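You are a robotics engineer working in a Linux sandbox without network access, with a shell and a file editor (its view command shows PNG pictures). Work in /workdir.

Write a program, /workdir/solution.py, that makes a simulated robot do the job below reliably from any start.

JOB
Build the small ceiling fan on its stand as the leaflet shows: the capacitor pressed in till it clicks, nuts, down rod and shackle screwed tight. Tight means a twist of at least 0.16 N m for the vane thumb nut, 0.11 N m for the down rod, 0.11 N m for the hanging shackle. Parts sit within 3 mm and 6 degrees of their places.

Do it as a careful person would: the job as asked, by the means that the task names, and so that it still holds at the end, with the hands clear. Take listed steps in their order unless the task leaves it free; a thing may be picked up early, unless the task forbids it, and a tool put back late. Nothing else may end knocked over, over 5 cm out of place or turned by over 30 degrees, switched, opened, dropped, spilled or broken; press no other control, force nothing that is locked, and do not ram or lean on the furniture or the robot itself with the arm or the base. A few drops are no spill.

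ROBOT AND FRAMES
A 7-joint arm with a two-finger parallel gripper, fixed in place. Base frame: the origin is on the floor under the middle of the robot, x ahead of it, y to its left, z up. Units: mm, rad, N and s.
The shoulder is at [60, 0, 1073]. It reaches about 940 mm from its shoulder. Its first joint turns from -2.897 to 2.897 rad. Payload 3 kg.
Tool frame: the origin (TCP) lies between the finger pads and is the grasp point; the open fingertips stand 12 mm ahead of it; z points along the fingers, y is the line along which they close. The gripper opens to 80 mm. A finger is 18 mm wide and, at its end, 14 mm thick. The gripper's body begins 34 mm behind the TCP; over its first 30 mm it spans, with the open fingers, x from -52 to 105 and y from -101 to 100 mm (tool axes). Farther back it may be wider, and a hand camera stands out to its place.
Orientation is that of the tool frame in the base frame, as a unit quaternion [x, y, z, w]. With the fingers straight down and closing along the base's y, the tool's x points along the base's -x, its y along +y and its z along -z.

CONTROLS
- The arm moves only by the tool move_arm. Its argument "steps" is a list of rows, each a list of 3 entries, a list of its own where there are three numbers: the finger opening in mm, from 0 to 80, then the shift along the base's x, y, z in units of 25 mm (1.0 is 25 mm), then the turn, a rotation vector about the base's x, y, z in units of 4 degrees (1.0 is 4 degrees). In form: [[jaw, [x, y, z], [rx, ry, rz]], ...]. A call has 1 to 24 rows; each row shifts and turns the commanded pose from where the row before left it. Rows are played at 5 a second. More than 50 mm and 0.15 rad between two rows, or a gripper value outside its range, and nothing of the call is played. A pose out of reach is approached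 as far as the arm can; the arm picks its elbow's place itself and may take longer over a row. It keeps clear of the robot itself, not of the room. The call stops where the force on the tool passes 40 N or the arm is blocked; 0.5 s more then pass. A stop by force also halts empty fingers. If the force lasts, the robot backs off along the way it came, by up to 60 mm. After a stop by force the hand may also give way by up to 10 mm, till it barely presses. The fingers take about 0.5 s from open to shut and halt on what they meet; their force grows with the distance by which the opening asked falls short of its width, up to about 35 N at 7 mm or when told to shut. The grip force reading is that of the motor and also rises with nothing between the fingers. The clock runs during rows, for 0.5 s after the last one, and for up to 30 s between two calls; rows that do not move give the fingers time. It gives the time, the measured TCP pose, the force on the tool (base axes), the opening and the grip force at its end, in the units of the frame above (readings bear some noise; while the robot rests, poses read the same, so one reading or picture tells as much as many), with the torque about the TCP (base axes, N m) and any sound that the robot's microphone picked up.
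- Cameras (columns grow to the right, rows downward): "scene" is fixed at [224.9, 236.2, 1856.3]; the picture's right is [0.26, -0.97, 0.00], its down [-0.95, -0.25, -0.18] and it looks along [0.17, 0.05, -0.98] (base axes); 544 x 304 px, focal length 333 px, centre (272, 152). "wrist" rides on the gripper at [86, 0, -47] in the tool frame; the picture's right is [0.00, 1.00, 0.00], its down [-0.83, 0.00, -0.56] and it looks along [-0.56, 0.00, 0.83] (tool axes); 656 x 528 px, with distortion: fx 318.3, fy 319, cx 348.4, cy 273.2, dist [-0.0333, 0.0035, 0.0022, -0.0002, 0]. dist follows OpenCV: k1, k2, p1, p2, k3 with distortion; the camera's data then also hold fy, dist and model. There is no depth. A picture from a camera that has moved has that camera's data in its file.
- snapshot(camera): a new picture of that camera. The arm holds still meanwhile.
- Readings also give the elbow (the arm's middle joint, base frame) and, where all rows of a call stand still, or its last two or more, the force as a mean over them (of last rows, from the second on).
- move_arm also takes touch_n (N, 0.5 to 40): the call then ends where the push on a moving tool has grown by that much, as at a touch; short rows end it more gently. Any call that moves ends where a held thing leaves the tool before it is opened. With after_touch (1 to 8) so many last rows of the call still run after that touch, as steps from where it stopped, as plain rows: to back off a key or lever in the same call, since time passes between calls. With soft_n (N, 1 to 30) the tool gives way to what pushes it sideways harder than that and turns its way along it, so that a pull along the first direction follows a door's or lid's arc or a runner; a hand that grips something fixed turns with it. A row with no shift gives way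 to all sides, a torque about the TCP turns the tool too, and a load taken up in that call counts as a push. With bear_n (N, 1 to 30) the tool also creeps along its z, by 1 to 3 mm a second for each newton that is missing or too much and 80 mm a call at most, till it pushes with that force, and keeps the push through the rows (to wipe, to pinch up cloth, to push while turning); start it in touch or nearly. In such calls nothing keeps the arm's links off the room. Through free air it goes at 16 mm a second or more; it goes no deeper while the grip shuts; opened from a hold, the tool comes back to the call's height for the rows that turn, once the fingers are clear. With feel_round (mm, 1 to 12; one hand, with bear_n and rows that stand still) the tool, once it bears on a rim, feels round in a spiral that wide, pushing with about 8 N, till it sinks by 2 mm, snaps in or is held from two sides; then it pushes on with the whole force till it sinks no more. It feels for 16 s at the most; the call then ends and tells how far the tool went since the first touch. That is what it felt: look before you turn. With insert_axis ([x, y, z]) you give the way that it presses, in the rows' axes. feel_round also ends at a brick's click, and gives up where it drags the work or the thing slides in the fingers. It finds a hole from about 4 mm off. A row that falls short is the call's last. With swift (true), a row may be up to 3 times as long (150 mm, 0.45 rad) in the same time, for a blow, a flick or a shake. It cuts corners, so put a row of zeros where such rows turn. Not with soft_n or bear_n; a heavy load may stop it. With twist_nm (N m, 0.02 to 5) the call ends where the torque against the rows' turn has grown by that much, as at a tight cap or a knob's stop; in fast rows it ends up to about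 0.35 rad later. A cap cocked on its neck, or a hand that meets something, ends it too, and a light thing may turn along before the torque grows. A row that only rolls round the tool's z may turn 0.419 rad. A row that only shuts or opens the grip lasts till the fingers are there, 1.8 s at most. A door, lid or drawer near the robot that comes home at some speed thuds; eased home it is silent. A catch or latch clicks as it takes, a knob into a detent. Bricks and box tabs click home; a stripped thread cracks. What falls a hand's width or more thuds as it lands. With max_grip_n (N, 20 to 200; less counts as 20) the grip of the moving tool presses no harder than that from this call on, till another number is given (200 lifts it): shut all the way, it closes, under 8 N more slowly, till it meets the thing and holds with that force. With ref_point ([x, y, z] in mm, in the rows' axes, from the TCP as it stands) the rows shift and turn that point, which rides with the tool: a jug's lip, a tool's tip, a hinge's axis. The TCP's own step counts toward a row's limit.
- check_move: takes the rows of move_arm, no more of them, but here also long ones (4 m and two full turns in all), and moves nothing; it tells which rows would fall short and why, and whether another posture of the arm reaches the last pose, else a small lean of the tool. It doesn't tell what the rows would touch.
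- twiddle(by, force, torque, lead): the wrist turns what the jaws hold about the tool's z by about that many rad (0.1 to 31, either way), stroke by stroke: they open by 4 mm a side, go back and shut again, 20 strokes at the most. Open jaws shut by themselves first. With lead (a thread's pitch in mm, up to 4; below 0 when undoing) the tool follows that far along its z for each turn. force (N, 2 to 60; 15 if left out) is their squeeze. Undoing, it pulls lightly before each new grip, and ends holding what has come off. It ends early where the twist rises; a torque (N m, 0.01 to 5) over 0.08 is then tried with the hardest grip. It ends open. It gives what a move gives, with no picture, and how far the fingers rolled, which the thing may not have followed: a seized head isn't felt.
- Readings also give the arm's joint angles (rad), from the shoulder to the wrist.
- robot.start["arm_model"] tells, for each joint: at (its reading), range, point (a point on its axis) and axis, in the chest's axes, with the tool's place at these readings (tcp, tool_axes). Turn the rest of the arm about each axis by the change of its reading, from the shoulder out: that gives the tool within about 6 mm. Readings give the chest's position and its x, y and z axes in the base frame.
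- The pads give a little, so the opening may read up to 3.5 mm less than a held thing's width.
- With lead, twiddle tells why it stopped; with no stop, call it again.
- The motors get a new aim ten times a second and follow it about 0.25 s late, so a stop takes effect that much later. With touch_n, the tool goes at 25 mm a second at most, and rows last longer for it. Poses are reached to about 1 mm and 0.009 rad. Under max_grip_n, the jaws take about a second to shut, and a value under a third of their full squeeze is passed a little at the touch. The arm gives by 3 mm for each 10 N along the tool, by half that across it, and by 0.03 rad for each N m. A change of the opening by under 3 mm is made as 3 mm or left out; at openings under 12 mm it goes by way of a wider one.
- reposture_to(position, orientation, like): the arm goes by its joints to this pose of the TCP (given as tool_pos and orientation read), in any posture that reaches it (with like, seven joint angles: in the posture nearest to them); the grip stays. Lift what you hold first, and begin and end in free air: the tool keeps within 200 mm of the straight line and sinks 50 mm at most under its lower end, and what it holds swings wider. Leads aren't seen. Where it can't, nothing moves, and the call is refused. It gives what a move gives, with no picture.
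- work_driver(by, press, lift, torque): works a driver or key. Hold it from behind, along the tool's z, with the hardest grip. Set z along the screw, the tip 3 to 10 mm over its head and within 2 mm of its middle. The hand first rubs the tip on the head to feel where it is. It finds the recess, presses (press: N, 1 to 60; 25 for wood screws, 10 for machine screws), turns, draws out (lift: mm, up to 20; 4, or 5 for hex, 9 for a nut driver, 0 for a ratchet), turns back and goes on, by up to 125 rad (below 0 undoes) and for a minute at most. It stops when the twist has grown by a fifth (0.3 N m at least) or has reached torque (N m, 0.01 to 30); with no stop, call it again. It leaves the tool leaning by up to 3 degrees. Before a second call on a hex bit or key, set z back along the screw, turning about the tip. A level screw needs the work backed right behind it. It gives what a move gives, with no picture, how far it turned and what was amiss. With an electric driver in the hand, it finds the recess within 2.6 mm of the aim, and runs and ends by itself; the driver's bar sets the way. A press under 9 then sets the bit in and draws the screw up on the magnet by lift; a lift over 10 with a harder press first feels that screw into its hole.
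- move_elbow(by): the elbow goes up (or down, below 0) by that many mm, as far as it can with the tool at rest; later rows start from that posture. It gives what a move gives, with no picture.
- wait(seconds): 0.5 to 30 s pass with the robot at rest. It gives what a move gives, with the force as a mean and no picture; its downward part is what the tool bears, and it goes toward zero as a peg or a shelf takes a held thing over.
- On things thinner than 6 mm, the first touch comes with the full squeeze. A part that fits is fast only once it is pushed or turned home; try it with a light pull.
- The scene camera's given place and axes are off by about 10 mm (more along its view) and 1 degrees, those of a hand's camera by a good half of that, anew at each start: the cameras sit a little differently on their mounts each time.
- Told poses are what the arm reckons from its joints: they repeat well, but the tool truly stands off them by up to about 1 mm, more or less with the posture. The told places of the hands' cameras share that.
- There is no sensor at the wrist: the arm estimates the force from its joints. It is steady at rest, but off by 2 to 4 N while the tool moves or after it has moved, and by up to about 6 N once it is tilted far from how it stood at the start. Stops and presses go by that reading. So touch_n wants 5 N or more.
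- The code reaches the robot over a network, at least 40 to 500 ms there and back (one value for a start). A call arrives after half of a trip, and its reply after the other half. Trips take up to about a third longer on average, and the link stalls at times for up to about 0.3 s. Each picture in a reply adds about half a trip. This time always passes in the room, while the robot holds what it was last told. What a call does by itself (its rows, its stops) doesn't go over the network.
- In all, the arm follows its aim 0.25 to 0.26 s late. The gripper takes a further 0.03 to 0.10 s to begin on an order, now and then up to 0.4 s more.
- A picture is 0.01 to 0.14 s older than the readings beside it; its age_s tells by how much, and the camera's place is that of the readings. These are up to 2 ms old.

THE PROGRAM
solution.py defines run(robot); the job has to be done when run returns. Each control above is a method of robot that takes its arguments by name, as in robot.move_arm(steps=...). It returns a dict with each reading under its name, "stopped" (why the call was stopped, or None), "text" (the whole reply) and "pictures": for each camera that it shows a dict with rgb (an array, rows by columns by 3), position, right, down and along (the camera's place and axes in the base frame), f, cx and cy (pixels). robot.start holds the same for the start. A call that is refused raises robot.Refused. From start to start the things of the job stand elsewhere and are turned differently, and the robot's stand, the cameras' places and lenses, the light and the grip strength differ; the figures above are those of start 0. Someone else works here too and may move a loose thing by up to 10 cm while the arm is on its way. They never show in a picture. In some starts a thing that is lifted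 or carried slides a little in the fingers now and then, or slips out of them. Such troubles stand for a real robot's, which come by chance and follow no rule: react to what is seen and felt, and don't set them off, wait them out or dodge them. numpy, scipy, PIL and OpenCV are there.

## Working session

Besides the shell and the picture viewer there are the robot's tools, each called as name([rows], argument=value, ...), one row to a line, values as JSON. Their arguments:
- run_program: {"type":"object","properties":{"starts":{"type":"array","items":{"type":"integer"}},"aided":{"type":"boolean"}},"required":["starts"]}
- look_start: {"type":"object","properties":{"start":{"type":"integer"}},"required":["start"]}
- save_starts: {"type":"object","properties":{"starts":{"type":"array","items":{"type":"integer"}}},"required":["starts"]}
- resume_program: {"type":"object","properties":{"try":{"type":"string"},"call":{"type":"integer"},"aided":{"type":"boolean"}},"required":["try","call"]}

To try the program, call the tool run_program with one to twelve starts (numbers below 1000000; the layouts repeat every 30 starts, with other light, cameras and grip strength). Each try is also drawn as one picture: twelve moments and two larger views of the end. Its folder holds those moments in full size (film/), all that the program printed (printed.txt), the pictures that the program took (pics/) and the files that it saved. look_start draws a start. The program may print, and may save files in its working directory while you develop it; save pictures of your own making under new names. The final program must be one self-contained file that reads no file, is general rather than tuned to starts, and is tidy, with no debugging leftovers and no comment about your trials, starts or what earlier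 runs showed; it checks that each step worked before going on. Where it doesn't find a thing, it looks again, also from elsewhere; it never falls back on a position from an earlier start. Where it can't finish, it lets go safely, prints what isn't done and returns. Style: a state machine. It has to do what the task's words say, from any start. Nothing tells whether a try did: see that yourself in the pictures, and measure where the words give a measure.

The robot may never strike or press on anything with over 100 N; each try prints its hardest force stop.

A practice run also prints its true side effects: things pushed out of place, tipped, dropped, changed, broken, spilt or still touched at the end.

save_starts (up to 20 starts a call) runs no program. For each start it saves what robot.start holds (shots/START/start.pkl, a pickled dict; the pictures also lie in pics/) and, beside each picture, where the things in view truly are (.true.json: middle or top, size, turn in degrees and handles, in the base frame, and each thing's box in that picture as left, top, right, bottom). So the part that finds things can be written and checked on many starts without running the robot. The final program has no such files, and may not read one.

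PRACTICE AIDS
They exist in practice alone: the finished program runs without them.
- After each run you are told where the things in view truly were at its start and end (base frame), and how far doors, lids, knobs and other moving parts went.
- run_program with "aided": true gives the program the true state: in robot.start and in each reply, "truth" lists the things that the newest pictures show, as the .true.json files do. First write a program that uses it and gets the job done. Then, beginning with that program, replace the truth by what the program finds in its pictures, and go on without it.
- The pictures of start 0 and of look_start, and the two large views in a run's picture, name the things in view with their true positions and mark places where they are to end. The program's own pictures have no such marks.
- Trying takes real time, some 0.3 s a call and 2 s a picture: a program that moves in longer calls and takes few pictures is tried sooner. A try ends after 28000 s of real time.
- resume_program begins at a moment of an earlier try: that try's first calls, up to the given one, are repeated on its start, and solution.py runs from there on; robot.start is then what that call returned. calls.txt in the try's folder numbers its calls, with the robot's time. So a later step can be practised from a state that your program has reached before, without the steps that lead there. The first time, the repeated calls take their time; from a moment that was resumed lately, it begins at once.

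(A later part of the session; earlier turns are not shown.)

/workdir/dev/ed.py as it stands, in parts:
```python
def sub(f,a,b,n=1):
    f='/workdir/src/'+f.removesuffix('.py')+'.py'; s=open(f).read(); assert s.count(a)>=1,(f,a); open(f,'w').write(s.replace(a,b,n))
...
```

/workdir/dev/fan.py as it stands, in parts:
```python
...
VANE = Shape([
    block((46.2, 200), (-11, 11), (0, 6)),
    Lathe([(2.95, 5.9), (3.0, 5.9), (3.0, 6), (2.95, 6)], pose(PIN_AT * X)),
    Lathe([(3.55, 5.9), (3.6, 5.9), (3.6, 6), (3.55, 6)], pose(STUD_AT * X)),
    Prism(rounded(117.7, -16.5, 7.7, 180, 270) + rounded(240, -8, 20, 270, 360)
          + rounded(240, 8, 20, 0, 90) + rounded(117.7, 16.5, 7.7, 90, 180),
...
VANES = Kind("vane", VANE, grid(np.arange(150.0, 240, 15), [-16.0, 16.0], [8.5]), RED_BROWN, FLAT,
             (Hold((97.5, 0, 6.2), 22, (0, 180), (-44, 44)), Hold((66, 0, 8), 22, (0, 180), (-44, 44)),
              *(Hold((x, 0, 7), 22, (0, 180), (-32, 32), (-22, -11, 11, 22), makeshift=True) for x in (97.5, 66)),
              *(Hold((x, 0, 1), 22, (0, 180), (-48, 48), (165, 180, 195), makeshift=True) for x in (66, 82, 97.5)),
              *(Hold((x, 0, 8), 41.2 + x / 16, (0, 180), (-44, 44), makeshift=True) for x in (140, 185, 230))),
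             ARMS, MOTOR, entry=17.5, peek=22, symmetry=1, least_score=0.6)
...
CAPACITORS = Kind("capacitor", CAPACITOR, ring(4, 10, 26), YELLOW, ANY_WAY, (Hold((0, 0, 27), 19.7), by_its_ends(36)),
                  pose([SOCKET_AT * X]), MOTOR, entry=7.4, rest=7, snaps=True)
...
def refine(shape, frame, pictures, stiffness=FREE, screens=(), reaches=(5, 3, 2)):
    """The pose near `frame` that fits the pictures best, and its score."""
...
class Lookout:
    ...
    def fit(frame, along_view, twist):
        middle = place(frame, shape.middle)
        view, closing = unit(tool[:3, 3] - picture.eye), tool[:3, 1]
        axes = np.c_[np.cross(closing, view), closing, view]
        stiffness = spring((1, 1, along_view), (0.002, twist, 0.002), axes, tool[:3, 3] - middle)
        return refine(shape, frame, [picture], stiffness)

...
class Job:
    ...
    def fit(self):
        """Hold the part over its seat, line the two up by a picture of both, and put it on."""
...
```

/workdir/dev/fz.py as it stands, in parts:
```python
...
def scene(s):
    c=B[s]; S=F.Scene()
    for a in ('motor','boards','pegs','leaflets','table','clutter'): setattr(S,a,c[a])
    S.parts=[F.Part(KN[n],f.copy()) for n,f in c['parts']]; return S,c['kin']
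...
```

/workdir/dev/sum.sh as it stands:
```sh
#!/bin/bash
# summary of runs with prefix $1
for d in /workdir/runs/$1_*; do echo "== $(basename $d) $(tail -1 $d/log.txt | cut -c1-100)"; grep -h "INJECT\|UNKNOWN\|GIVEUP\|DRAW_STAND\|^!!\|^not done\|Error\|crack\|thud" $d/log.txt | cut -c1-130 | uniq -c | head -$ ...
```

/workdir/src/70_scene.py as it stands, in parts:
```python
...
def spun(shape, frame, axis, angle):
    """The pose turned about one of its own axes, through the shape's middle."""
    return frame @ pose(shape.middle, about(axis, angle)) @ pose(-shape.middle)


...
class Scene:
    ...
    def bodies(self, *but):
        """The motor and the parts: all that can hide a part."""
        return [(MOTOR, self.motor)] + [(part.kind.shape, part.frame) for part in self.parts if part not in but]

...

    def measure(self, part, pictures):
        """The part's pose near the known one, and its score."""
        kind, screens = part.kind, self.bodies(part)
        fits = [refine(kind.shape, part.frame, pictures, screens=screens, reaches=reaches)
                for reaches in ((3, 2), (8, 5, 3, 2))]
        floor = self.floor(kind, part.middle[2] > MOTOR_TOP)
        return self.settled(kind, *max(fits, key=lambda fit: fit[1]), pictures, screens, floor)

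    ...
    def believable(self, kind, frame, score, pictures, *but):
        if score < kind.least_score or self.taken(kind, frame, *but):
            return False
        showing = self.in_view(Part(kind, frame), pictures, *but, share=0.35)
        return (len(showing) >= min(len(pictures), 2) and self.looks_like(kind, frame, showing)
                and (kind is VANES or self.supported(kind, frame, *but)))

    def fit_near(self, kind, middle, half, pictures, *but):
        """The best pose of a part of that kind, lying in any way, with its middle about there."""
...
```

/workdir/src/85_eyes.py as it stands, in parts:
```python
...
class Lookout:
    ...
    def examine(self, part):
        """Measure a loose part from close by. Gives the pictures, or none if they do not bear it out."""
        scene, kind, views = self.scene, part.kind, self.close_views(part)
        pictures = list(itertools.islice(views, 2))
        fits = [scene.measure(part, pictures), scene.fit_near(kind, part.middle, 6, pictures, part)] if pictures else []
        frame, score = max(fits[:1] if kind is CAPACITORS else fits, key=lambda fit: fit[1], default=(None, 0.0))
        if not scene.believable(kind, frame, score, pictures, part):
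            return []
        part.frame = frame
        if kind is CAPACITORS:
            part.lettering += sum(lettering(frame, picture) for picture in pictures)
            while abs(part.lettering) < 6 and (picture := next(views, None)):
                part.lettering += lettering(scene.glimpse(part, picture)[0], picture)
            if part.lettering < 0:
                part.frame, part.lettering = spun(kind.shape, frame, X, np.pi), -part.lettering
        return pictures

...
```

```bash
cd /workdir/dev; cat ed.py; cat > e1.py <<'E'
from ed import *
sub('70_scene.py','''    def measure(self, part, pictures):
        """The part's pose near the known one, and its score."""
        kind, screens = part.kind, self.bodies(part)
        fits = [refine(kind.shape, part.frame, pictures, screens=screens, reaches=reaches)
                for reaches in ((3, 2), (8, 5, 3, 2))]
''','''    def measure(self, part, pictures, guess=None):
        """The part's pose near a guess, or else near the known one, and its score."""
        kind, screens = part.kind, self.bodies(part)
        fits = [refine(kind.shape, part.frame if guess is None else guess, pictures, screens=screens, reaches=reaches)
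                for reaches in ((3, 2), (8, 5, 3, 2))]
''')
sub('85_eyes.py','''        fits = [scene.measure(part, pictures), scene.fit_near(kind, part.middle, 6, pictures, part)] if pictures else []
        frame, score = max(fits[:1] if kind is CAPACITORS else fits, key=lambda fit: fit[1], default=(None, 0.0))
        if not scene.believable(kind, frame, score, pictures, part):
''','''        if not pictures:
            return []
        fits = [scene.measure(part, pictures)]
        if kind is not CAPACITORS:
            fits.append(scene.fit_near(kind, part.middle, 6, pictures, part))
        if kind is VANES:
            overturned = spun(VANE, max(fits, key=lambda fit: fit[1])[0], X, np.pi)
            fits.append(scene.measure(part, pictures, overturned))
        frame, score = max(fits, key=lambda fit: fit[1])
        if not scene.believable(kind, frame, score, pictures, part):
''')
E
python e1.py; cd ..; python build.py dev/wrap.py; awk 'length>120' src/*.py; cd dev; (OMP_NUM_THREADS=1 timeout 500 python fz.py 0 > o1.txt 2>&1 &  OMP_NUM_THREADS=1 timeout 500 python fz.py 1 > o2.txt 2>&1; wait); cut -c1-200 o1.txt o2.txt | tail -40
```

```text
def sub(f,a,b,n=1):
    f='/workdir/src/'+f.removesuffix('.py')+'.py'; s=open(f).read(); assert s.count(a)>=1,(f,a); open(f,'w').write(s.replace(a,b,n))
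def between(f,a,b,new):
    f='/workdir/src/'+f.removesuffix('.py')+'.py'; s=open(f).read(); i=s.index(a); j=s.index(b,i); open(f,'w').write(s[:i]+new+s[j:])
0 None 26s shift 0 | mot>(774,-30,774 t0) 4/4 | thu 13/44 | cap>(586,183,758 t90) 26/26 | cap 46/44 | sha 46/56
2 None 15s shift 0 | thu>(621,428,819 t0) 4/4 | vanH1 0/0 | thu 0/0 | mot>(497,246,774 t0) 12/12 | thu 32/32 | cap>(341,640,758 t90) 10/10 | cap>(516,354,830 t0) 46/44
4 None 11s shift 0 | sle>(301,582,763 t0) 0/0 | cap>(195,689,758 t90) 6/6 | cap>(588,397,830 t0) 34/56 | cei 16/36 | sha 38/52
6 None 19s shift 0 | mot>(830,-13,774 t0) 8/8 | thu 28/28 | cap>(371,666,758 t90) 2/2 | cap>(597,415,830 t0) 34/56 | sha>(763,169,761 t90) 2/2 | sha 42/48
8 None 11s shift 0 | dow>(674,95,833 t0) 12/12 | cei>(373,523,772 t0) 12/40 | cap>(147,480,758 t90) 26/26 | cap 46/44 | sha 42/48
10 None 8s shift 0 | cap>(514,323,830 t0) 34/56 | sle 34/56 | sha 42/48
12 None 10s shift 0 | thu 18/36 | cap>(533,131,758 t90) 18/18 | cap>(528,339,830 t0) 34/56 | shaH2>(656,148,761 t90) 4/26 | sha 42/48
14 None 8s shift 38 | cap>(703,157,750 t90) 2/2 | cap 46/44 | sha>(653,157,753 t90) 1/14 | sha 42/48
16 None 9s shift 38 | cap>(630,228,758 t90) 2/2 | cap>(616,427,830 t0) 34/56 | sha>(754,244,761 t90) 2/2 | sha 42/48
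18 None 8s shift 0 | thu>(591,325,761 t90) 18/18 | thu 46/44 | cap 38/52 | shaH2>(494,-309,761 t90) 16/14 | sha 42/48
20 None 6s shift 0 | cap>(218,490,758 t90) 14/14 | cap 34/56 | sle 34/56 | sha 42/48
22 None 14s shift 0 | cap 54/36 | cei 16/40 | shaH3>(657,147,761 t90) 28/35 | sha 50/40
24 None 11s shift 0 | dow>(828,-146,825 t0) 12/12 | thu 19/36 | cap>(312,438,758 t90) 10/10 | cap>(598,333,830 t0) 34/56 | sha>(781,60,761 t90) 6/6 | sha 38/52
26 None 9s shift 38 | mot>(814,-9,774 t0) 4/4 | thu 32/32 | cap>(639,166,758 t90) 22/22 | cap 50/40 | sha 42/48
28 None 7s shift 38 | cap>(323,544,758 t90) 10/10 | cap>(644,434,830 t0) 34/56 | sha 34/56
1 None 15s shift 0 | cap>(692,-108,750 t90) 10/10 | cap 46/44 | sha 34/56
3 None 17s shift 0 | cap>(484,-340,758 t90) 6/6 | cap 46/44 | shaH3>(613,-486,773 t0) 31/54
5 None 15s shift 25 | dow>(359,439,825 t0) 20/20 | cap>(656,204,758 t90) 2/2 | cap 50/40 | sha 42/48
7 None 7s shift 0 | capH1>(291,671,758 t90) 15/0 | cap 46/44 | sha 46/44
9 None 16s shift 38 | thu 12/56 | cap>(609,275,758 t90) 2/2 | cap>(578,464,830 t0) 38/52 | shaH3>(766,216,773 t0) 31/43
11 None 13s shift 38 | thu>(595,443,819 t0) 24/24 | cap>(603,202,758 t90) 22/22 | cap 50/40 | sha 50/40
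13 None 8s shift 0 | cap>(660,83,758 t90) 14/14 | cap 50/40 | cei 12/40 | sha 38/52
15 None 12s shift 0 | thu 16/16 | thu 38/20 | mot>(507,224,774 t0) 16/16 | cei>(343,630,772 t0) 16/40 | cap>(657,79,758 t90) 22/22 | cap 34/56 | sha 42/48
17 None 11s shift 0 | thu>(600,341,819 t0) 4/4 | vanH1 16/16 | cap>(505,255,830 t0) 34/56 | sle 18/40 | cei 15/36 | sha>(778,-12,761 t90) 6/6 | sha 34/56
19 None 7s shift 0 | thu 44/4 | cap>(353,670,758 t90) 2/2 | cap>(606,348,830 t0) 34/56 | sha 46/44
21 None 10s shift 38 | thu 24/24 | mot>(590,317,774 t0) 12/12 | cap>(746,272,758 t90) 6/6 | cap>(597,443,830 t0) 34/56 | sha 42/48
23 None 17s shift 0 | thu>(497,440,819 t0) 16/16 | thu>(402,527,819 t0) 20/20 | vanH1 8/8 | dow>(649,457,825 t0) 0/0 | capH1>(774,32,750 t90) 0/0 | cap 38/52 | shaH2>(674,165,761 t90) 22/22 | sha 42/4
25 None 6s shift 0 | thu 31/16 | cap>(532,60,758 t90) 42/42 | cap 42/48 | sha 34/56
27 None 6s shift 0 | cap>(776,-102,750 t90) 6/6 | cap 46/44 | sha 50/40
29 None 9s shift 0 | cap 48/44 | sle 37/56 | sha 38/56
```

run_program(starts=[65,69,74,88,60,77], aided=false)

```text
start 65: the program ran to its end; ended at 2221 s after 642 calls; force stops 0; side effects: none; picture: runs/031_start65/film.png
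truly, at the start (base frame, mm): fan motor middle [583.0, 488.0, 785.0], turned -45.0 degrees; fan vane middle [244.0, 711.0, 766.0], turned 44.0 degrees; fan vane middle [303.0, 649.0, 766.0], turned 44.0 degrees; fan vane middle [362.0, 588.0, 766.0], turned 44.0 degrees; motor canopy middle [837.0, 308.0, 781.0], turned -1.0 degrees; rod sleeve middle [729.0, 202.0, 763.0], turned -173.0 degrees; ceiling canopy middle [736.0, 58.0, 772.0], turned -87.0 degrees; vane thumb nut middle [679.0, 174.0, 755.0], turned -165.0 degrees; vane thumb nut middle [697.0, 243.0, 755.0], turned 113.0 degrees; vane thumb nut middle [722.0, 283.0, 755.0], turned -54.0 degrees; capacitor middle [826.0, 101.0, 758.0], turned 39.0 degrees; down rod middle [880.0, 169.0, 832.0], turned -54.0 degrees; hanging shackle middle [810.0, 146.0, 761.0], turned -154.0 degrees
truly, at the end (base frame, mm): fan motor middle [565.0, 482.0, 785.0], turned -47.0 degrees; fan vane middle [555.0, 656.0, 818.0], turned 104.0 degrees; fan vane middle [480.0, 402.0, 818.0], turned -137.0 degrees; fan vane middle [738.0, 464.0, 818.0], turned -17.0 degrees; motor canopy middle [592.0, 506.0, 846.0], turned 67.0 degrees; rod sleeve middle [592.0, 507.0, 895.0], turned -145.0 degrees; ceiling canopy middle [592.0, 507.0, 934.0], turned 81.0 degrees; vane thumb nut middle [574.0, 581.0, 825.0], turned -71.0 degrees; vane thumb nut middle [537.0, 455.0, 825.0], turned 96.0 degrees; vane thumb nut middle [665.0, 485.0, 825.0], turned -43.0 degrees; down rod middle [592.0, 507.0, 897.0], turned 100.0 degrees; hanging shackle middle [592.0, 507.0, 992.0], turned -166.0 degrees
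END setbacks 1 calls 642 cpu 176 MB 342 done 12

start 69: the program ran to its end; ended at 2005 s after 607 calls; force stops 0; side effects: none; picture: runs/031_start69/film.png
truly, at the start (base frame, mm): fan motor middle [560.0, 539.0, 785.0], turned -46.0 degrees; fan vane middle [190.0, 750.0, 766.0], turned 46.0 degrees; fan vane middle [252.0, 691.0, 766.0], turned 46.0 degrees; fan vane middle [313.0, 632.0, 766.0], turned 46.0 degrees; motor canopy middle [771.0, 285.0, 782.0], turned -59.0 degrees; rod sleeve middle [682.0, 205.0, 763.0], turned 136.0 degrees; ceiling canopy middle [724.0, 100.0, 772.0], turned -137.0 degrees; vane thumb nut middle [549.0, 265.0, 749.0], turned 121.0 degrees; vane thumb nut middle [566.0, 201.0, 751.0], turned 156.0 degrees; vane thumb nut middle [692.0, 363.0, 755.0], turned -16.0 degrees; capacitor middle [622.0, 213.0, 758.0], turned 174.0 degrees; down rod middle [834.0, 231.0, 832.0], turned -47.0 degrees; hanging shackle middle [879.0, 209.0, 759.0], turned -147.0 degrees; parts board middle [714.0, 236.0, 750.0], turned -47.0 degrees
truly, at the end (base frame, mm): fan motor middle [531.0, 513.0, 785.0], turned -48.0 degrees; fan vane middle [525.0, 686.0, 818.0], turned 102.0 degrees; fan vane middle [444.0, 434.0, 818.0], turned -138.0 degrees; fan vane middle [704.0, 490.0, 818.0], turned -18.0 degrees; motor canopy middle [558.0, 537.0, 846.0], turned -33.0 degrees; rod sleeve middle [557.0, 537.0, 895.0], turned 173.0 degrees; ceiling canopy middle [557.0, 537.0, 934.0], turned 165.0 degrees; vane thumb nut middle [502.0, 486.0, 825.0], turned 74.0 degrees; vane thumb nut middle [542.0, 611.0, 825.0], turned -2.0 degrees; vane thumb nut middle [630.0, 514.0, 825.0], turned 58.0 degrees; down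 rod middle [558.0, 537.0, 897.0], turned 6.0 degrees; hanging shackle middle [558.0, 537.0, 992.0], turned 177.0 degrees
truly, parts that move: cream welcome box right inner wall turns from 90 (shut) to 0 (open) degrees: 0 at the start, 0 to 0 on the way, 0 at the end; cream welcome box right wall top turns from 90 (shut) to 0 (open) degrees: 0 at the start, 0 to 0 on the way, 0 at the end
END setbacks 1 calls 607 cpu 146 MB 342 done 12

start 74: the program ran to its end; ended at 2310 s after 701 calls; force stops 0; side effects: none; picture: runs/031_start74/film.png
truly, at the start (base frame, mm): fan motor middle [377.0, 632.0, 785.0], turned -45.0 degrees; fan vane middle [28.0, 842.0, 766.0], turned 45.0 degrees; fan vane middle [87.0, 782.0, 766.0], turned 45.0 degrees; fan vane middle [147.0, 721.0, 766.0], turned 45.0 degrees; motor canopy middle [570.0, 417.0, 782.0], turned 138.0 degrees; rod sleeve middle [468.0, 325.0, 763.0], turned 134.0 degrees; ceiling canopy middle [517.0, 194.0, 772.0], turned 5.0 degrees; vane thumb nut middle [600.0, 310.0, 755.0], turned 110.0 degrees; vane thumb nut middle [412.0, 351.0, 755.0], turned -19.0 degrees; vane thumb nut middle [472.0, 408.0, 755.0], turned -71.0 degrees; capacitor middle [524.0, 325.0, 758.0], turned 154.0 degrees; down rod middle [653.0, 342.0, 832.0], turned -45.0 degrees; hanging shackle middle [697.0, 377.0, 758.0], turned -47.0 degrees
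truly, at the end (base frame, mm): fan motor middle [385.0, 594.0, 785.0], turned -44.0 degrees; fan vane middle [368.0, 767.0, 818.0], turned 106.0 degrees; fan vane middle [305.0, 509.0, 818.0], turned -134.0 degrees; fan vane middle [558.0, 583.0, 818.0], turned -14.0 degrees; motor canopy middle [410.0, 619.0, 846.0], turned 143.0 degrees; rod sleeve middle [410.0, 620.0, 895.0], turned -170.0 degrees; ceiling canopy middle [410.0, 619.0, 934.0], turned 60.0 degrees; vane thumb nut middle [389.0, 693.0, 825.0], turned 2.0 degrees; vane thumb nut middle [357.0, 565.0, 825.0], turned -5.0 degrees; vane thumb nut middle [483.0, 602.0, 825.0], turned -89.0 degrees; down rod middle [410.0, 620.0, 897.0], turned -7.0 degrees; hanging shackle middle [410.0, 620.0, 992.0], turned 61.0 degrees
END setbacks 3 calls 701 cpu 147 MB 334 done 12

start 88: the program ran to its end; ended at 1744 s after 505 calls; force stops 0; side effects: none; picture: runs/031_start88/film.png
truly, at the start (base frame, mm): fan motor middle [615.0, 512.0, 785.0], turned -43.0 degrees; fan vane middle [276.0, 750.0, 766.0], turned 42.0 degrees; fan vane middle [333.0, 687.0, 766.0], turned 42.0 degrees; fan vane middle [390.0, 624.0, 766.0], turned 42.0 degrees; motor canopy middle [800.0, 261.0, 782.0], turned 56.0 degrees; rod sleeve middle [719.0, 189.0, 763.0], turned 156.0 degrees; ceiling canopy middle [754.0, 56.0, 772.0], turned 96.0 degrees; vane thumb nut middle [588.0, 169.0, 749.0], turned 126.0 degrees; vane thumb nut middle [676.0, 240.0, 755.0], turned 151.0 degrees; vane thumb nut middle [742.0, 336.0, 755.0], turned 34.0 degrees; capacitor middle [637.0, 180.0, 758.0], turned 113.0 degrees; down rod middle [866.0, 201.0, 832.0], turned -45.0 degrees; hanging shackle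 middle [838.0, 124.0, 761.0], turned -162.0 degrees; parts board middle [745.0, 201.0, 750.0], turned -45.0 degrees
truly, at the end (base frame, mm): fan motor middle [597.0, 477.0, 785.0], turned -40.0 degrees; fan vane middle [569.0, 649.0, 818.0], turned 110.0 degrees; fan vane middle [522.0, 388.0, 818.0], turned -130.0 degrees; fan vane middle [772.0, 478.0, 818.0], turned -10.0 degrees; motor canopy middle [621.0, 504.0, 846.0], turned 73.0 degrees; rod sleeve middle [620.0, 505.0, 895.0], turned 115.0 degrees; ceiling canopy middle [620.0, 504.0, 934.0], turned 152.0 degrees; vane thumb nut middle [595.0, 576.0, 825.0], turned -67.0 degrees; vane thumb nut middle [571.0, 446.0, 825.0], turned 172.0 degrees; vane thumb nut middle [695.0, 491.0, 825.0], turned 95.0 degrees; down rod middle [620.0, 504.0, 897.0], turned -5.0 degrees; hanging shackle middle [620.0, 504.0, 992.0], turned -175.0 degrees
END setbacks 0 calls 505 cpu 95 MB 325 done 12

start 60: the program ran to its end; ended at 1900 s after 562 calls; force stops 0; side effects: none; picture: runs/031_start60/film.png
truly, at the start (base frame, mm): fan motor middle [448.0, 420.0, 785.0], turned -45.0 degrees; fan vane middle [110.0, 645.0, 766.0], turned 45.0 degrees; fan vane middle [170.0, 585.0, 766.0], turned 45.0 degrees; fan vane middle [230.0, 524.0, 766.0], turned 45.0 degrees; motor canopy middle [688.0, 211.0, 782.0], turned -137.0 degrees; rod sleeve middle [453.0, 109.0, 763.0], turned -55.0 degrees; ceiling canopy middle [583.0, -10.0, 772.0], turned 120.0 degrees; vane thumb nut middle [622.0, 105.0, 755.0], turned 60.0 degrees; vane thumb nut middle [508.0, 176.0, 755.0], turned -45.0 degrees; vane thumb nut middle [631.0, 289.0, 751.0], turned -168.0 degrees; capacitor middle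 [486.0, 80.0, 758.0], turned 50.0 degrees; down rod middle [724.0, 130.0, 832.0], turned -45.0 degrees; hanging shackle middle [756.0, 95.0, 759.0], turned -23.0 degrees; parts board middle [604.0, 130.0, 750.0], turned -45.0 degrees
truly, at the end (base frame, mm): fan motor middle [448.0, 420.0, 785.0], turned -45.0 degrees; fan vane middle [434.0, 593.0, 818.0], turned 105.0 degrees; fan vane middle [365.0, 337.0, 818.0], turned -135.0 degrees; fan vane middle [621.0, 406.0, 818.0], turned -15.0 degrees; motor canopy middle [473.0, 446.0, 846.0], turned -99.0 degrees; rod sleeve middle [473.0, 445.0, 895.0], turned -4.0 degrees; ceiling canopy middle [474.0, 445.0, 934.0], turned 174.0 degrees; vane thumb nut middle [420.0, 392.0, 825.0], turned 100.0 degrees; vane thumb nut middle [547.0, 426.0, 825.0], turned -30.0 degrees; vane thumb nut middle [454.0, 519.0, 825.0], turned -46.0 degrees; down rod middle [473.0, 445.0, 897.0], turned -15.0 degrees; hanging shackle middle [473.0, 445.0, 992.0], turned -164.0 degrees
END setbacks 1 calls 562 cpu 125 MB 338 done 12

start 77: the program ran to its end; ended at 2161 s after 702 calls; force stops 0; side effects: none; picture: runs/031_start77/film.png
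truly, at the start (base frame, mm): fan motor middle [553.0, 299.0, 785.0], turned 42.0 degrees; fan vane middle [288.0, 607.0, 766.0], turned 43.0 degrees; fan vane middle [345.0, 545.0, 766.0], turned 43.0 degrees; fan vane middle [403.0, 482.0, 766.0], turned 43.0 degrees; motor canopy middle [752.0, 83.0, 782.0], turned -45.0 degrees; rod sleeve middle [528.0, 26.0, 759.0], turned 96.0 degrees; ceiling canopy middle [711.0, -183.0, 767.0], turned 10.0 degrees; vane thumb nut middle [594.0, 8.0, 755.0], turned -171.0 degrees; vane thumb nut middle [700.0, -1.0, 755.0], turned 164.0 degrees; vane thumb nut middle [701.0, 172.0, 755.0], turned -157.0 degrees; capacitor middle [632.0, -46.0, 758.0], turned 83.0 degrees; down rod middle [830.0, 24.0, 832.0], turned -45.0 degrees; hanging shackle middle [815.0, -34.0, 761.0], turned 8.0 degrees; parts board middle [710.0, 24.0, 750.0], turned -45.0 degrees
truly, at the end (base frame, mm): fan motor middle [552.0, 299.0, 785.0], turned 42.0 degrees; fan vane middle [574.0, 471.0, 818.0], turned 72.0 degrees; fan vane middle [378.0, 294.0, 818.0], turned -168.0 degrees; fan vane middle [630.0, 213.0, 818.0], turned -48.0 degrees; motor canopy middle [528.0, 326.0, 846.0], turned -8.0 degrees; rod sleeve middle [527.0, 326.0, 895.0], turned -156.0 degrees; ceiling canopy middle [528.0, 326.0, 934.0], turned 8.0 degrees; vane thumb nut middle [454.0, 310.0, 825.0], turned -122.0 degrees; vane thumb nut middle [551.0, 398.0, 825.0], turned -126.0 degrees; vane thumb nut middle [579.0, 269.0, 825.0], turned -61.0 degrees; down rod middle [528.0, 326.0, 897.0], turned 11.0 degrees; hanging shackle middle [528.0, 326.0, 992.0], turned 177.0 degrees
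truly, parts that move: cream welcome box right inner wall turns from 90 (shut) to 0 (open) degrees: 0 at the start, 0 to 0 on the way, 0 at the end
END setbacks 2 calls 702 cpu 151 MB 336 done 12
```

```bash
cd /workdir; dev/sum.sh 031 20; for d in runs/031_*; do echo $d $(grep -c TIGHT$ $d/log.txt) $(grep -c "TIGHT" $d/log.txt) snaps $(grep -ci "snap\|click" $d/log.txt); done
```

```text
== 031_start60 END setbacks 1 calls 562 cpu 125 MB 338 done 12
      1 !! the thumb nut does not show where it was
== 031_start65 END setbacks 1 calls 642 cpu 176 MB 342 done 12
      1 50 t=176 cpu=47 DRAW_STAND 
      1 !! the stand did not come along
      1 66 t=218 cpu=56 DRAW_STAND 
== 031_start69 END setbacks 1 calls 607 cpu 146 MB 342 done 12
      1 57 t=179 cpu=55 DRAW_STAND 
      1 !! the thumb nut has slid in the fingers
== 031_start74 END setbacks 3 calls 701 cpu 147 MB 334 done 12
      1 39 t=142 cpu=44 DRAW_STAND 
      2 !! the capacitor went in without a click: it is upside down
      1 !! the shackle is not home
== 031_start77 END setbacks 2 calls 702 cpu 151 MB 336 done 12
      2 !! the capacitor went in without a click: it is upside down
== 031_start88 END setbacks 0 calls 505 cpu 95 MB 325 done 12
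      1 41 t=137 cpu=42 DRAW_STAND 
runs/031_start60 5 10 snaps 1
runs/031_start65 5 10 snaps 1
runs/031_start69 5 10 snaps 1
runs/031_start74 5 11 snaps 3
runs/031_start77 5 10 snaps 3
runs/031_start88 5 10 snaps 1
```

```bash
cd /workdir; for r in 031_start74 031_start77; do echo == $r; awk '/ capacitor /{f=1} /INSPECT down rod/{f=0} f' runs/$r/log.txt | cut -c1-210 | head -90; done
```

```text
== 031_start74
294 t=1187 cpu=74 INSPECT capacitor [524. 325. 758.] t90
301 t=1207 cpu=76 TAKE capacitor [523. 326. 758.] t90 H0 lean 14/14 cost 15.8 seat None let 33
    seen take [-0.02  0.19  0.  ] [-0.   0.  -0.2] score 0.76
    .304 move {'touch_n': 8} p [519.8 320.2 766.5] F [-3.   1.9  2.1] T-0.04 w 28.8 j3 0.22 j7 -0.23 
310 t=1222 cpu=77 SET_ASIDE capacitor [523. 326. 758.] t90
    .311 move  p [728.1 199.8 774.6] F [-1.5  1.4 -0.2] T0.00 w 18.7 j3 0.18 j7 -0.95 
    .312 move {'touch_n': 5} p [728.1 199.5 758.5] F [-1.   2.1  2.3] T-0.14 w 18.7 j3 0.17 j7 -0.94 stopped in row 13: touch
    .313 move  p [728.1 199.4 758.5] F [-0.8  2.2  2.1] T-0.13 w 28.8 j3 0.17 j7 -0.94 
    .314 move  p [728.1 200.1 788.7] F [-1.5  1.1 -1.2] T-0.06 w 28.8 j3 0.18 j7 -0.96 
314 t=1233 cpu=78 INSPECT capacitor [728. 207. 749.] t90
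321 t=1250 cpu=80 TAKE capacitor [728. 207. 750.] t90 H0 lean 42/48 cost 8.9 seat None let 66
    seen take [0.13 0.08 0.  ] [-0.  -0.  -0.3] score 0.82
    .325 move {'touch_n': 8} p [726.9 192.  756.2] F [-0.1  0.   2.8] T-0.03 w 28.8 j3 0.25 j7 1.01 
331 t=1272 cpu=80 SET_ASIDE capacitor [728. 207. 750.] t90
    .332 move  p [540.5 465.3 946.5] F [-0.2 -1.9  4.2] T-0.11 w 18.7 j3 0.80 j7 -0.86 
    .333 move  p [434.8 543.4 859.8] F [1.1 1.7 3.1] T0.12 w 18.7 j3 0.96 j7 -1.71 
    .334 elbow
    .335 move {'touch_n': 5} p [435.6 543.2 844.6] F [-0.2  0.9  3.3] T-0.08 w 18.7 j3 0.38 j7 -2.16 stopped in row 13: touch
    .336 move  p [435.6 543.2 844.5] F [0.  0.9 3.4] T-0.08 w 28.6 j3 0.38 j7 -2.16 
    .337 move  p [434.9 543.2 874.4] F [-0.1 -1.1  2.1] T-0.17 w 28.6 j3 0.39 j7 -2.12 
337 t=1288 cpu=81 INSPECT capacitor [432. 549. 830.] t0
343 t=1304 cpu=82 TAKE capacitor [434. 548. 829.] t0 H0 lean 0/0 cost 0.0 seat 0 let 90
    seen take [ 0.19 -0.29 -0.  ] [0. 0. 0.] score 0.78
    .346 move {'touch_n': 8} p [435.3 547.6 843. ] F [-0.8  0.5  1.3] T-0.02 w 28.6 j3 0.09 j7 -0.79 
352 t=1317 cpu=82 FIT capacitor [434. 548. 829.] t0
    grip: part moved in hand [-0.94  0.06 -1.41] [ 0.  -1.3 -0. ] score 0.79
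    seen fit [ 0.13 -0.11  0.  ] [ 0.  -0.   0.1] score 0.65
    .359 move {'touch_n': 24} p [428.3 637.2 850.4] F [-0.2  2.   2.9] T-0.14 w 18.9 j3 0.11 j7 -0.73 stopped in row 20: touch
    .360 move {'bear_n': 28, 'feel_round': 4, 'insert_axis': [0, 0, -1]} p [425.2 639.9 844.8] F [-1.3  0.9  3.1] T-0.10 w 18.9 j3 0.11 j7 -0.72 the tool went since the first touch: [-2.8, 2.9, -5.4] | stopped 
!! the capacitor went in without a click: it is upside down
361 t=1335 cpu=86 SET_ASIDE capacitor [434. 548. 829.] t0
    .362 move  p [434.4 547.6 858.7] F [-1.4  2.6  2.1] T-0.07 w 18.9 j3 0.13 j7 -0.78 
    .363 move {'touch_n': 5} p [434.  547.5 842.4] F [-2.1  0.   2.5] T-0.04 w 18.9 j3 0.13 j7 -0.77 stopped in row 14: touch
    .364 move  p [434.  547.5 842.4] F [-2.   0.3  2.3] T-0.06 w 29.0 j3 0.13 j7 -0.77 
    .365 move  p [434.3 547.  872.8] F [0.1 1.8 0.8] T-0.23 w 29.0 j3 0.14 j7 -0.77 
365 t=1347 cpu=93 INSPECT capacitor [433. 550. 830.] t178
372 t=1368 cpu=101 TAKE capacitor [436. 546. 830.] t180 H0 lean 56/34 cost 19.5 seat None let 87
    .374 elbow
    seen take [-0.07  0.68  0.  ] [-0.  0. -0.] score 0.78
    .376 move {'touch_n': 8} p [436.9 539.6 830.9] F [1.2 0.3 5.1] T0.15 w 29.0 j3 0.24 j7 -2.46 
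382 t=1392 cpu=101 SET_ASIDE capacitor [436. 546. 830.] t180
    .383 move  p [ 93.7 630.1 795.2] F [0.6 1.2 0.7] T-0.25 w 18.9 j3 -0.13 j7 -0.73 
    .384 move  p [ 84.1 638.  780.3] F [0.4 0.4 1.3] T-0.27 w 18.9 j3 -0.18 j7 -0.60 
    .385 move {'touch_n': 5} p [ 83.8 638.6 764.5] F [ 0.9 -0.4  0.1] T-0.34 w 18.9 j3 -0.18 j7 -0.59 stopped in row 14: touch
    .386 move  p [ 83.9 638.6 764.5] F [ 0.9  0.1 -0.7] T-0.34 w 28.8 j3 -0.18 j7 -0.59 
    .387 move  p [ 84.1 638.4 794.5] F [ 0.2  3.  -1.4] T-0.44 w 28.8 j3 -0.18 j7 -0.60 
387 t=1406 cpu=102 INSPECT capacitor [ 85. 638. 758.] t90
394 t=1421 cpu=104 TAKE capacitor [ 87. 640. 758.] t90 H0 lean 54/36 cost 6.9 seat 0 let 13
    seen take [-0.29  0.37  0.  ] [0.  0.  0.7] score 0.80
    .398 move {'touch_n': 8} p [ 97.3 628.9 768.4] F [-1.3 -0.9  2.6] T-0.07 w 28.8 j3 0.26 j7 0.54 
404 t=1442 cpu=105 FIT capacitor [ 87. 640. 758.] t90
    grip: part moved in hand [ 0.21 -0.4   0.34] [ 0.  -0.2 -0. ] score 0.82
    seen fit [-0.09 -0.39 -0.  ] [-0. -0. -0.] score 0.67
    .412 move {'touch_n': 24} p [433.7 628.5 850.2] F [-3.2 -5.7 23.8] T-0.03 w 18.9 j3 0.10 j7 -1.83 
    .413 move {'bear_n': 28, 'feel_round': 4, 'insert_axis': [0, 0, -1]} p [432.7 627.4 841.3] F [-0.7  1.   4.3] T-0.08 w 18.7 j3 0.09 j7 -1.74 the tool went since the first touch: [-0.7, -1.3, -8.6] | stopped
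!! the capacitor went in without a click: it is upside down
414 t=1473 cpu=106 SET_ASIDE capacitor [ 87. 640. 758.] t90
    .415 move  p [107.5 628.8 797.7] F [0.2 2.1 3.5] T0.03 w 18.7 j3 0.28 j7 0.48 
    .416 move  p [ 96.1 625.7 782.6] F [0.3 1.6 0.1] T0.19 w 18.7 j3 0.30 j7 0.56 
    .417 move {'touch_n': 5} p [ 96.2 626.  770.5] F [-0.2  0.1 -0.4] T-0.05 w 18.7 j3 0.30 j7 0.53 stopped in row 11: touch
    .418 move  p [ 96.2 626.  770.5] F [-0.1  0.3 -0.4] T-0.01 w 28.8 j3 0.30 j7 0.53 
    .419 move  p [ 96.2 625.6 800.3] F [0.5 0.5 1. ] T-0.09 w 28.8 j3 0.31 j7 0.59 
419 t=1486 cpu=107 INSPECT capacitor [ 85. 637. 760.] t90
427 t=1507 cpu=108 SEEK 
442 t=1548 cpu=114 INSPECT capacitor [ 91. 633. 758.] t90
    .449 elbow
450 t=1565 cpu=116 TAKE capacitor [ 91. 633. 758.] t90 H0 lean 34/56 cost 9.3 seat None let 176
    seen take [ 0.19  0.05 -0.  ] [-0.  -0.  -0.3] score 0.76
    .453 move {'touch_n': 8} p [ 82.1 644.2 765. ] F [1.  3.1 0.1] T-0.31 w 28.8 j3 0.21 j7 -0.43 
459 t=1580 cpu=116 SET_ASIDE capacitor [ 91. 633. 758.] t90
    .460 move  p [365.6 599.4 895.4] F [-1.  -0.1  3.6] T-0.17 w 18.9 j3 1.10 j7 -1.81 
    .461 move  p [431.5 541.7 859.4] F [-2.6  3.4  2.1] T-0.29 w 18.9 j3 1.24 j7 -1.97 
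    .462 elbow
    .463 move {'touch_n': 5} p [431.1 541.  842.6] F [ 1.3 -0.8  4.4] T0.18 w 18.9 j3 0.63 j7 0.02 stopped in row 14: touch
    .464 move  p [431.1 541.  842.6] F [ 1.5 -0.7  4.1] T0.17 w 28.8 j3 0.63 j7 0.02 
    .465 move  p [431.1 541.6 872.7] F [-1.1 -0.1  3.1] T-0.26 w 28.8 j3 0.71 j7 0.07 
465 t=1597 cpu=116 INSPECT capacitor [431. 548. 829.] t0
    .466 elbow
    .469 elbow
    .475 elbow
476 t=1618 cpu=118 TAKE capacitor [432. 548. 829.] t0 H0 lean 0/0 cost 0.0 seat 0 let 201
    seen take [ 0.34 -0.23 -0.  ] [0.  0.  0.1] score 0.76
    .479 move {'touch_n': 8} p [432.3 548.4 843.3] F [0.9 1.5 1.2] T-0.08 w 28.8 j3 0.40 j7 -0.48 
485 t=1632 cpu=118 FIT capacitor [432. 548. 829.] t0
    grip: part moved in hand [-0.46  0.01 -0.7 ] [ 0.2 -0.6 -0. ] score 0.77
    seen fit [-0.03 -0.12  0.  ] [ 0.  -0.   0.1] score 0.72
    .492 move {'touch_n': 24} p [425.5 639.9 843. ] F [-6.5 -0.7 17.5] T-0.16 w 18.9 j3 0.42 j7 -0.62 heard: snap
494 t=1647 cpu=118 CHECK capacitor [425. 640. 830.] t1
    seen check [-0.13  0.05  0.  ] [0. 0. 0.] score 0.78
    on fan [ 0.59  0.88 -0.85] tilt 2.5
== 031_start77
287 t=1011 cpu=78 INSPECT capacitor [632. -44. 757.] t91
295 t=1032 cpu=80 TAKE capacitor [632. -44. 757.] t90 H0 lean 18/18 cost 14.3 seat None let 30
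    seen take [ 0.53 -0.13  0.  ] [0.  0.  0.6] score 0.72
    .298 move {'touch_n': 8} p [625.7 -44.1 766.3] F [-0.7  1.   1.1] T0.29 w 28.9 j3 -0.12 j7 -0.09 
304 t=1047 cpu=80 SET_ASIDE capacitor [632. -45. 757.] t90
    .305 move  p [604.1 -17.4 782.7] F [-1.6 -0.8  0.2] T0.14 w 18.7 j3 -0.07 j7 -1.02 
    .306 move {'touch_n': 5} p [604.5 -16.7 765.5] F [-1.5  0.3 -0.7] T0.31 w 18.7 j3 -0.08 j7 -1.00 stopped in row 14: touch
    .307 move  p [604.5 -16.7 765.5] F [-1.4  0.2 -0.8] T0.31 w 28.6 j3 -0.08 j7 -1.00 
    .308 move  p [603.4 -17.2 795.4] F [-1.5  0.4 -0.7] T0.25 w 28.6 j3 -0.06 j7 -1.04 
308 t=1058 cpu=82 INSPECT capacitor [605. -11. 757.] t90
316 t=1078 cpu=84 TAKE capacitor [604. -11. 758.] t90 H0 lean 34/56 cost 8.0 seat 0 let 43
    seen take [ 0.79  1.01 -0.  ] [-0.   0.  -0.1] score 0.72
    .319 move {'touch_n': 8} p [604.3 -24.6 767.3] F [0.  0.5 0.7] T0.17 w 28.6 j3 0.55 j7 -2.17 
325 t=1093 cpu=84 FIT capacitor [604. -10. 758.] t90
    .326 elbow
    grip: part moved in hand [0.04 0.21 0.08] [-0.   0.1  0. ] score 0.65
    seen fit [ 0.08 -0.1   0.  ] [ 0.   0.  -0.1] score 0.67
    .333 move {'touch_n': 24} p [504.8 352.3 851. ] F [-6.  -0.4  1.1] T0.85 w 18.7 j3 0.27 j7 -0.60 stopped in row 17: touch
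    .334 move {'bear_n': 28, 'feel_round': 4, 'insert_axis': [0, 0, -1]} p [502.9 353.8 847.3] F [-1.6  3.1  6.6] T0.65 w 18.7 j3 0.27 j7 -0.59 the tool went since the first touch: [-2.0, 1.3, -3.9]
!! the capacitor went in without a click: it is upside down
335 t=1126 cpu=86 SET_ASIDE capacitor [604. -10. 758.] t90
    .336 move  p [603.7 -26.5 783.4] F [ 0.9  1.2 -1.2] T0.07 w 18.7 j3 0.39 j7 -2.29 
    .337 move  p [603.7 -26.2 783.2] F [ 0.9  1.1 -1.4] T0.08 w 18.7 j3 0.39 j7 -2.29 
    .338 move {'touch_n': 5} p [603.5 -26.1 770.5] F [-0.6  1.1 -0.7] T-0.05 w 18.7 j3 0.39 j7 -2.30 stopped in row 12: touch
    .339 move  p [603.5 -26.1 770.5] F [-0.5  1.2 -1.5] T-0.04 w 28.9 j3 0.39 j7 -2.30 
    .340 move  p [603.5 -25.9 800.7] F [-1.1  0.7 -1.2] T0.09 w 28.9 j3 0.40 j7 -2.27 
340 t=1139 cpu=87 INSPECT capacitor [603. -10. 761.] t90
348 t=1158 cpu=90 TAKE capacitor [604. -14. 756.] t92 H0 lean 20/18 cost 14.0 seat None let 90
    seen take [-0.21  0.29  0.  ] [ 0.  -0.  -0.2] score 0.74
    .351 move {'touch_n': 8} p [603.9  -1.5 763.7] F [-0.6 -0.1 -0.5] T0.45 w 28.9 j3 0.12 j7 -0.85 
357 t=1172 cpu=90 SET_ASIDE capacitor [603. -14. 756.] t92
    .358 move  p [616.4 -11.  783.3] F [-1.7 -0.3 -1.3] T0.18 w 18.7 j3 0.12 j7 0.05 
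    .359 move {'touch_n': 5} p [617.1 -10.7 765.5] F [-0.2  0.3 -0.2] T0.18 w 18.7 j3 0.12 j7 0.05 stopped in row 14: touch
    .360 move  p [617.1 -10.7 765.5] F [-0.3  0.5 -0.7] T0.19 w 28.6 j3 0.12 j7 0.05 
    .361 move  p [616.6 -10.8 795.6] F [ 0.2  0.3 -0.4] T0.12 w 28.6 j3 0.12 j7 0.04 
361 t=1184 cpu=91 INSPECT capacitor [605. -11. 756.] t90
368 t=1199 cpu=94 TAKE capacitor [604. -11. 757.] t91 H0 lean 19/18 cost 13.6 seat None let 72
    seen take [-0.27 -0.17  0.  ] [-0.   0.  -0.1] score 0.63
    .371 move {'touch_n': 8} p [615.  -10.9 764.6] F [-0.4  1.2  0. ] T0.25 w 28.6 j3 0.17 j7 0.08 
377 t=1214 cpu=94 SET_ASIDE capacitor [604. -11. 757.] t91
    .378 move  p [612.1 -19.8 781.2] F [ 0.7  0.5 -0.7] T0.24 w 18.7 j3 0.13 j7 0.55 
    .379 move {'touch_n': 5} p [612.4 -19.6 765. ] F [1.2 0.2 0.1] T0.35 w 18.7 j3 0.13 j7 0.55 stopped in row 14: touch
    .380 move  p [612.4 -19.5 765. ] F [ 1.3  0.3 -0.1] T0.34 w 28.9 j3 0.13 j7 0.55 
    .381 move  p [612.6 -19.9 794.7] F [-0.7  0.7 -0.7] T0.12 w 28.9 j3 0.13 j7 0.56 
381 t=1224 cpu=95 INSPECT capacitor [604. -11. 757.] t90
388 t=1239 cpu=97 TAKE capacitor [604. -11. 758.] t90 H0 lean 34/56 cost 8.7 seat None let 42
    seen take [-0.33 -0.01 -0.  ] [-0. -0. -0.] score 0.69
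    .392 move {'touch_n': 8} p [613.  -21.3 765.8] F [ 0.5  0.5 -1.6] T0.20 w 28.9 j3 0.22 j7 0.50 
398 t=1258 cpu=98 SET_ASIDE capacitor [603. -11. 758.] t90
    .399 move  p [540.8 187.3 881. ] F [-1.5  1.7 -1.2] T-0.05 w 18.7 j3 0.95 j7 -1.39 
    .400 move  p [509.4 248.2 859.7] F [-0.4  1.7 -0.8] T0.20 w 18.7 j3 1.09 j7 -2.04 
    .401 elbow
    .402 move {'touch_n': 5} p [509.5 247.9 844.8] F [-0.7  1.1 -0.5] T0.18 w 18.7 j3 0.56 j7 -2.46 stopped in row 13: touch
    .403 move  p [509.5 248.  844.8] F [-0.9  1.5 -1. ] T0.18 w 28.6 j3 0.56 j7 -2.46 
    .404 move  p [509.5 247.7 875.2] F [ 0.3  1.1 -1.8] T0.20 w 28.6 j3 0.58 j7 -2.43 
404 t=1274 cpu=98 INSPECT capacitor [506. 255. 830.] t0
412 t=1292 cpu=99 TAKE capacitor [506. 256. 828.] t2 H0 lean 13/12 cost 0.3 seat 0 let 41
    seen take [-0.13  0.   -0.  ] [ 0. -0.  0.] score 0.64
    .415 move {'touch_n': 8} p [505.3 257.4 843.9] F [-1.7 -1.   0.1] T0.43 w 28.6 j3 0.44 j7 -0.43 
421 t=1305 cpu=99 FIT capacitor [506. 256. 828.] t2
    grip: part moved in hand [-0.25 -0.22 -0.44] [-0.1 -0.1 -0. ] score 0.58
    seen fit [0.05 0.14 0.  ] [0. 0. 0.] score 0.72
    .428 move {'touch_n': 24} p [511.8 345.8 850.2] F [-3.6 -1.3  2.6] T0.33 w 19.0 j3 0.50 j7 -0.68 stopped in row 16: touch
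    .429 move {'bear_n': 28, 'feel_round': 4, 'insert_axis': [0, 0, -1]} p [511.2 345.3 843.1] F [-1.3 -1.3  1.1] T0.27 w 19.0 j3 0.48 j7 -0.66 the tool went since the first touch: [-0.5, -0.3, -7.2] | stopped 
!! the capacitor went in without a click: it is upside down
430 t=1320 cpu=103 SET_ASIDE capacitor [506. 256. 828.] t2
    .431 move  p [505.  257.5 857.7] F [-2.6 -0.6  0.2] T0.34 w 19.0 j3 0.44 j7 -0.46 
    .432 move {'touch_n': 5} p [505.9 257.9 843.1] F [-3.8  0.1  0.2] T0.39 w 19.0 j3 0.42 j7 -0.44 stopped in row 14: touch
    .433 move  p [505.9 257.8 843. ] F [-3.5  0.1 -0.6] T0.38 w 28.9 j3 0.42 j7 -0.44 
    .434 move  p [504.9 257.6 872.9] F [-1.1 -0.9 -2.3] T0.21 w 28.9 j3 0.45 j7 -0.48 
434 t=1332 cpu=110 INSPECT capacitor [506. 257. 828.] t178
441 t=1354 cpu=117 TAKE capacitor [506. 256. 830.] t180 H0 lean 52/38 cost 18.9 seat None let 100
    seen take [0.52 1.23 0.  ] [-0.  0.  0.] score 0.73
    .444 move {'touch_n': 8} p [505.4 247.8 828.1] F [-0.8  0.5 -0.9] T0.05 w 28.9 j3 0.68 j7 -2.67 
450 t=1375 cpu=117 SET_ASIDE capacitor [506. 257. 830.] t180
    .451 move  p [493.7 351.3 883.1] F [-1.1 -0.6  0.4] T0.07 w 18.7 j3 0.53 j7 -0.20 
    .452 move  p [477.4 382.4 847.2] F [ 1.1  1.2 -2.4] T0.30 w 18.7 j3 0.34 j7 0.87 
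    .453 move {'touch_n': 5} p [478.5 381.9 830. ] F [-1.3  0.5  0.6] T0.12 w 18.7 j3 0.34 j7 0.85 stopped in row 14: touch
    .454 move  p [478.5 381.9 830. ] F [-0.9  1.  -0.2] T0.14 w 28.6 j3 0.34 j7 0.85 
    .455 move  p [478.  381.9 859.4] F [-0.7  1.3 -0.7] T0.11 w 28.6 j3 0.34 j7 0.88 
455 t=1390 cpu=119 INSPECT capacitor [479. 381. 821.] t90
462 t=1408 cpu=121 TAKE capacitor [479. 380. 822.] t90 H0 lean 54/36 cost 6.0 seat 0 let 102
    seen take [-0.16 -0.04 -0.  ] [-0.  -0.   0.1] score 0.76
    .465 move {'touch_n': 8} p [466.4 392.8 828.8] F [-5.6  0.3  2.3] T0.68 w 28.6 j3 0.36 j7 -0.56 
471 t=1423 cpu=121 FIT capacitor [479. 380. 822.] t90
    .474 elbow
    grip: part moved in hand [1.04 0.18 1.78] [ 0.  -0.3 -0. ] score 0.69
    seen fit [ 0.04 -0.54  0.  ] [0. 0. 0.] score 0.62
    .480 move {'touch_n': 24} p [519.  343.8 849.3] F [-0.6  1.1  1.3] T0.20 w 18.7 j3 0.30 j7 -2.61 heard: snap | stopped in row 21: touch
482 t=1442 cpu=121 CHECK capacitor [512. 344. 829.] t0
```

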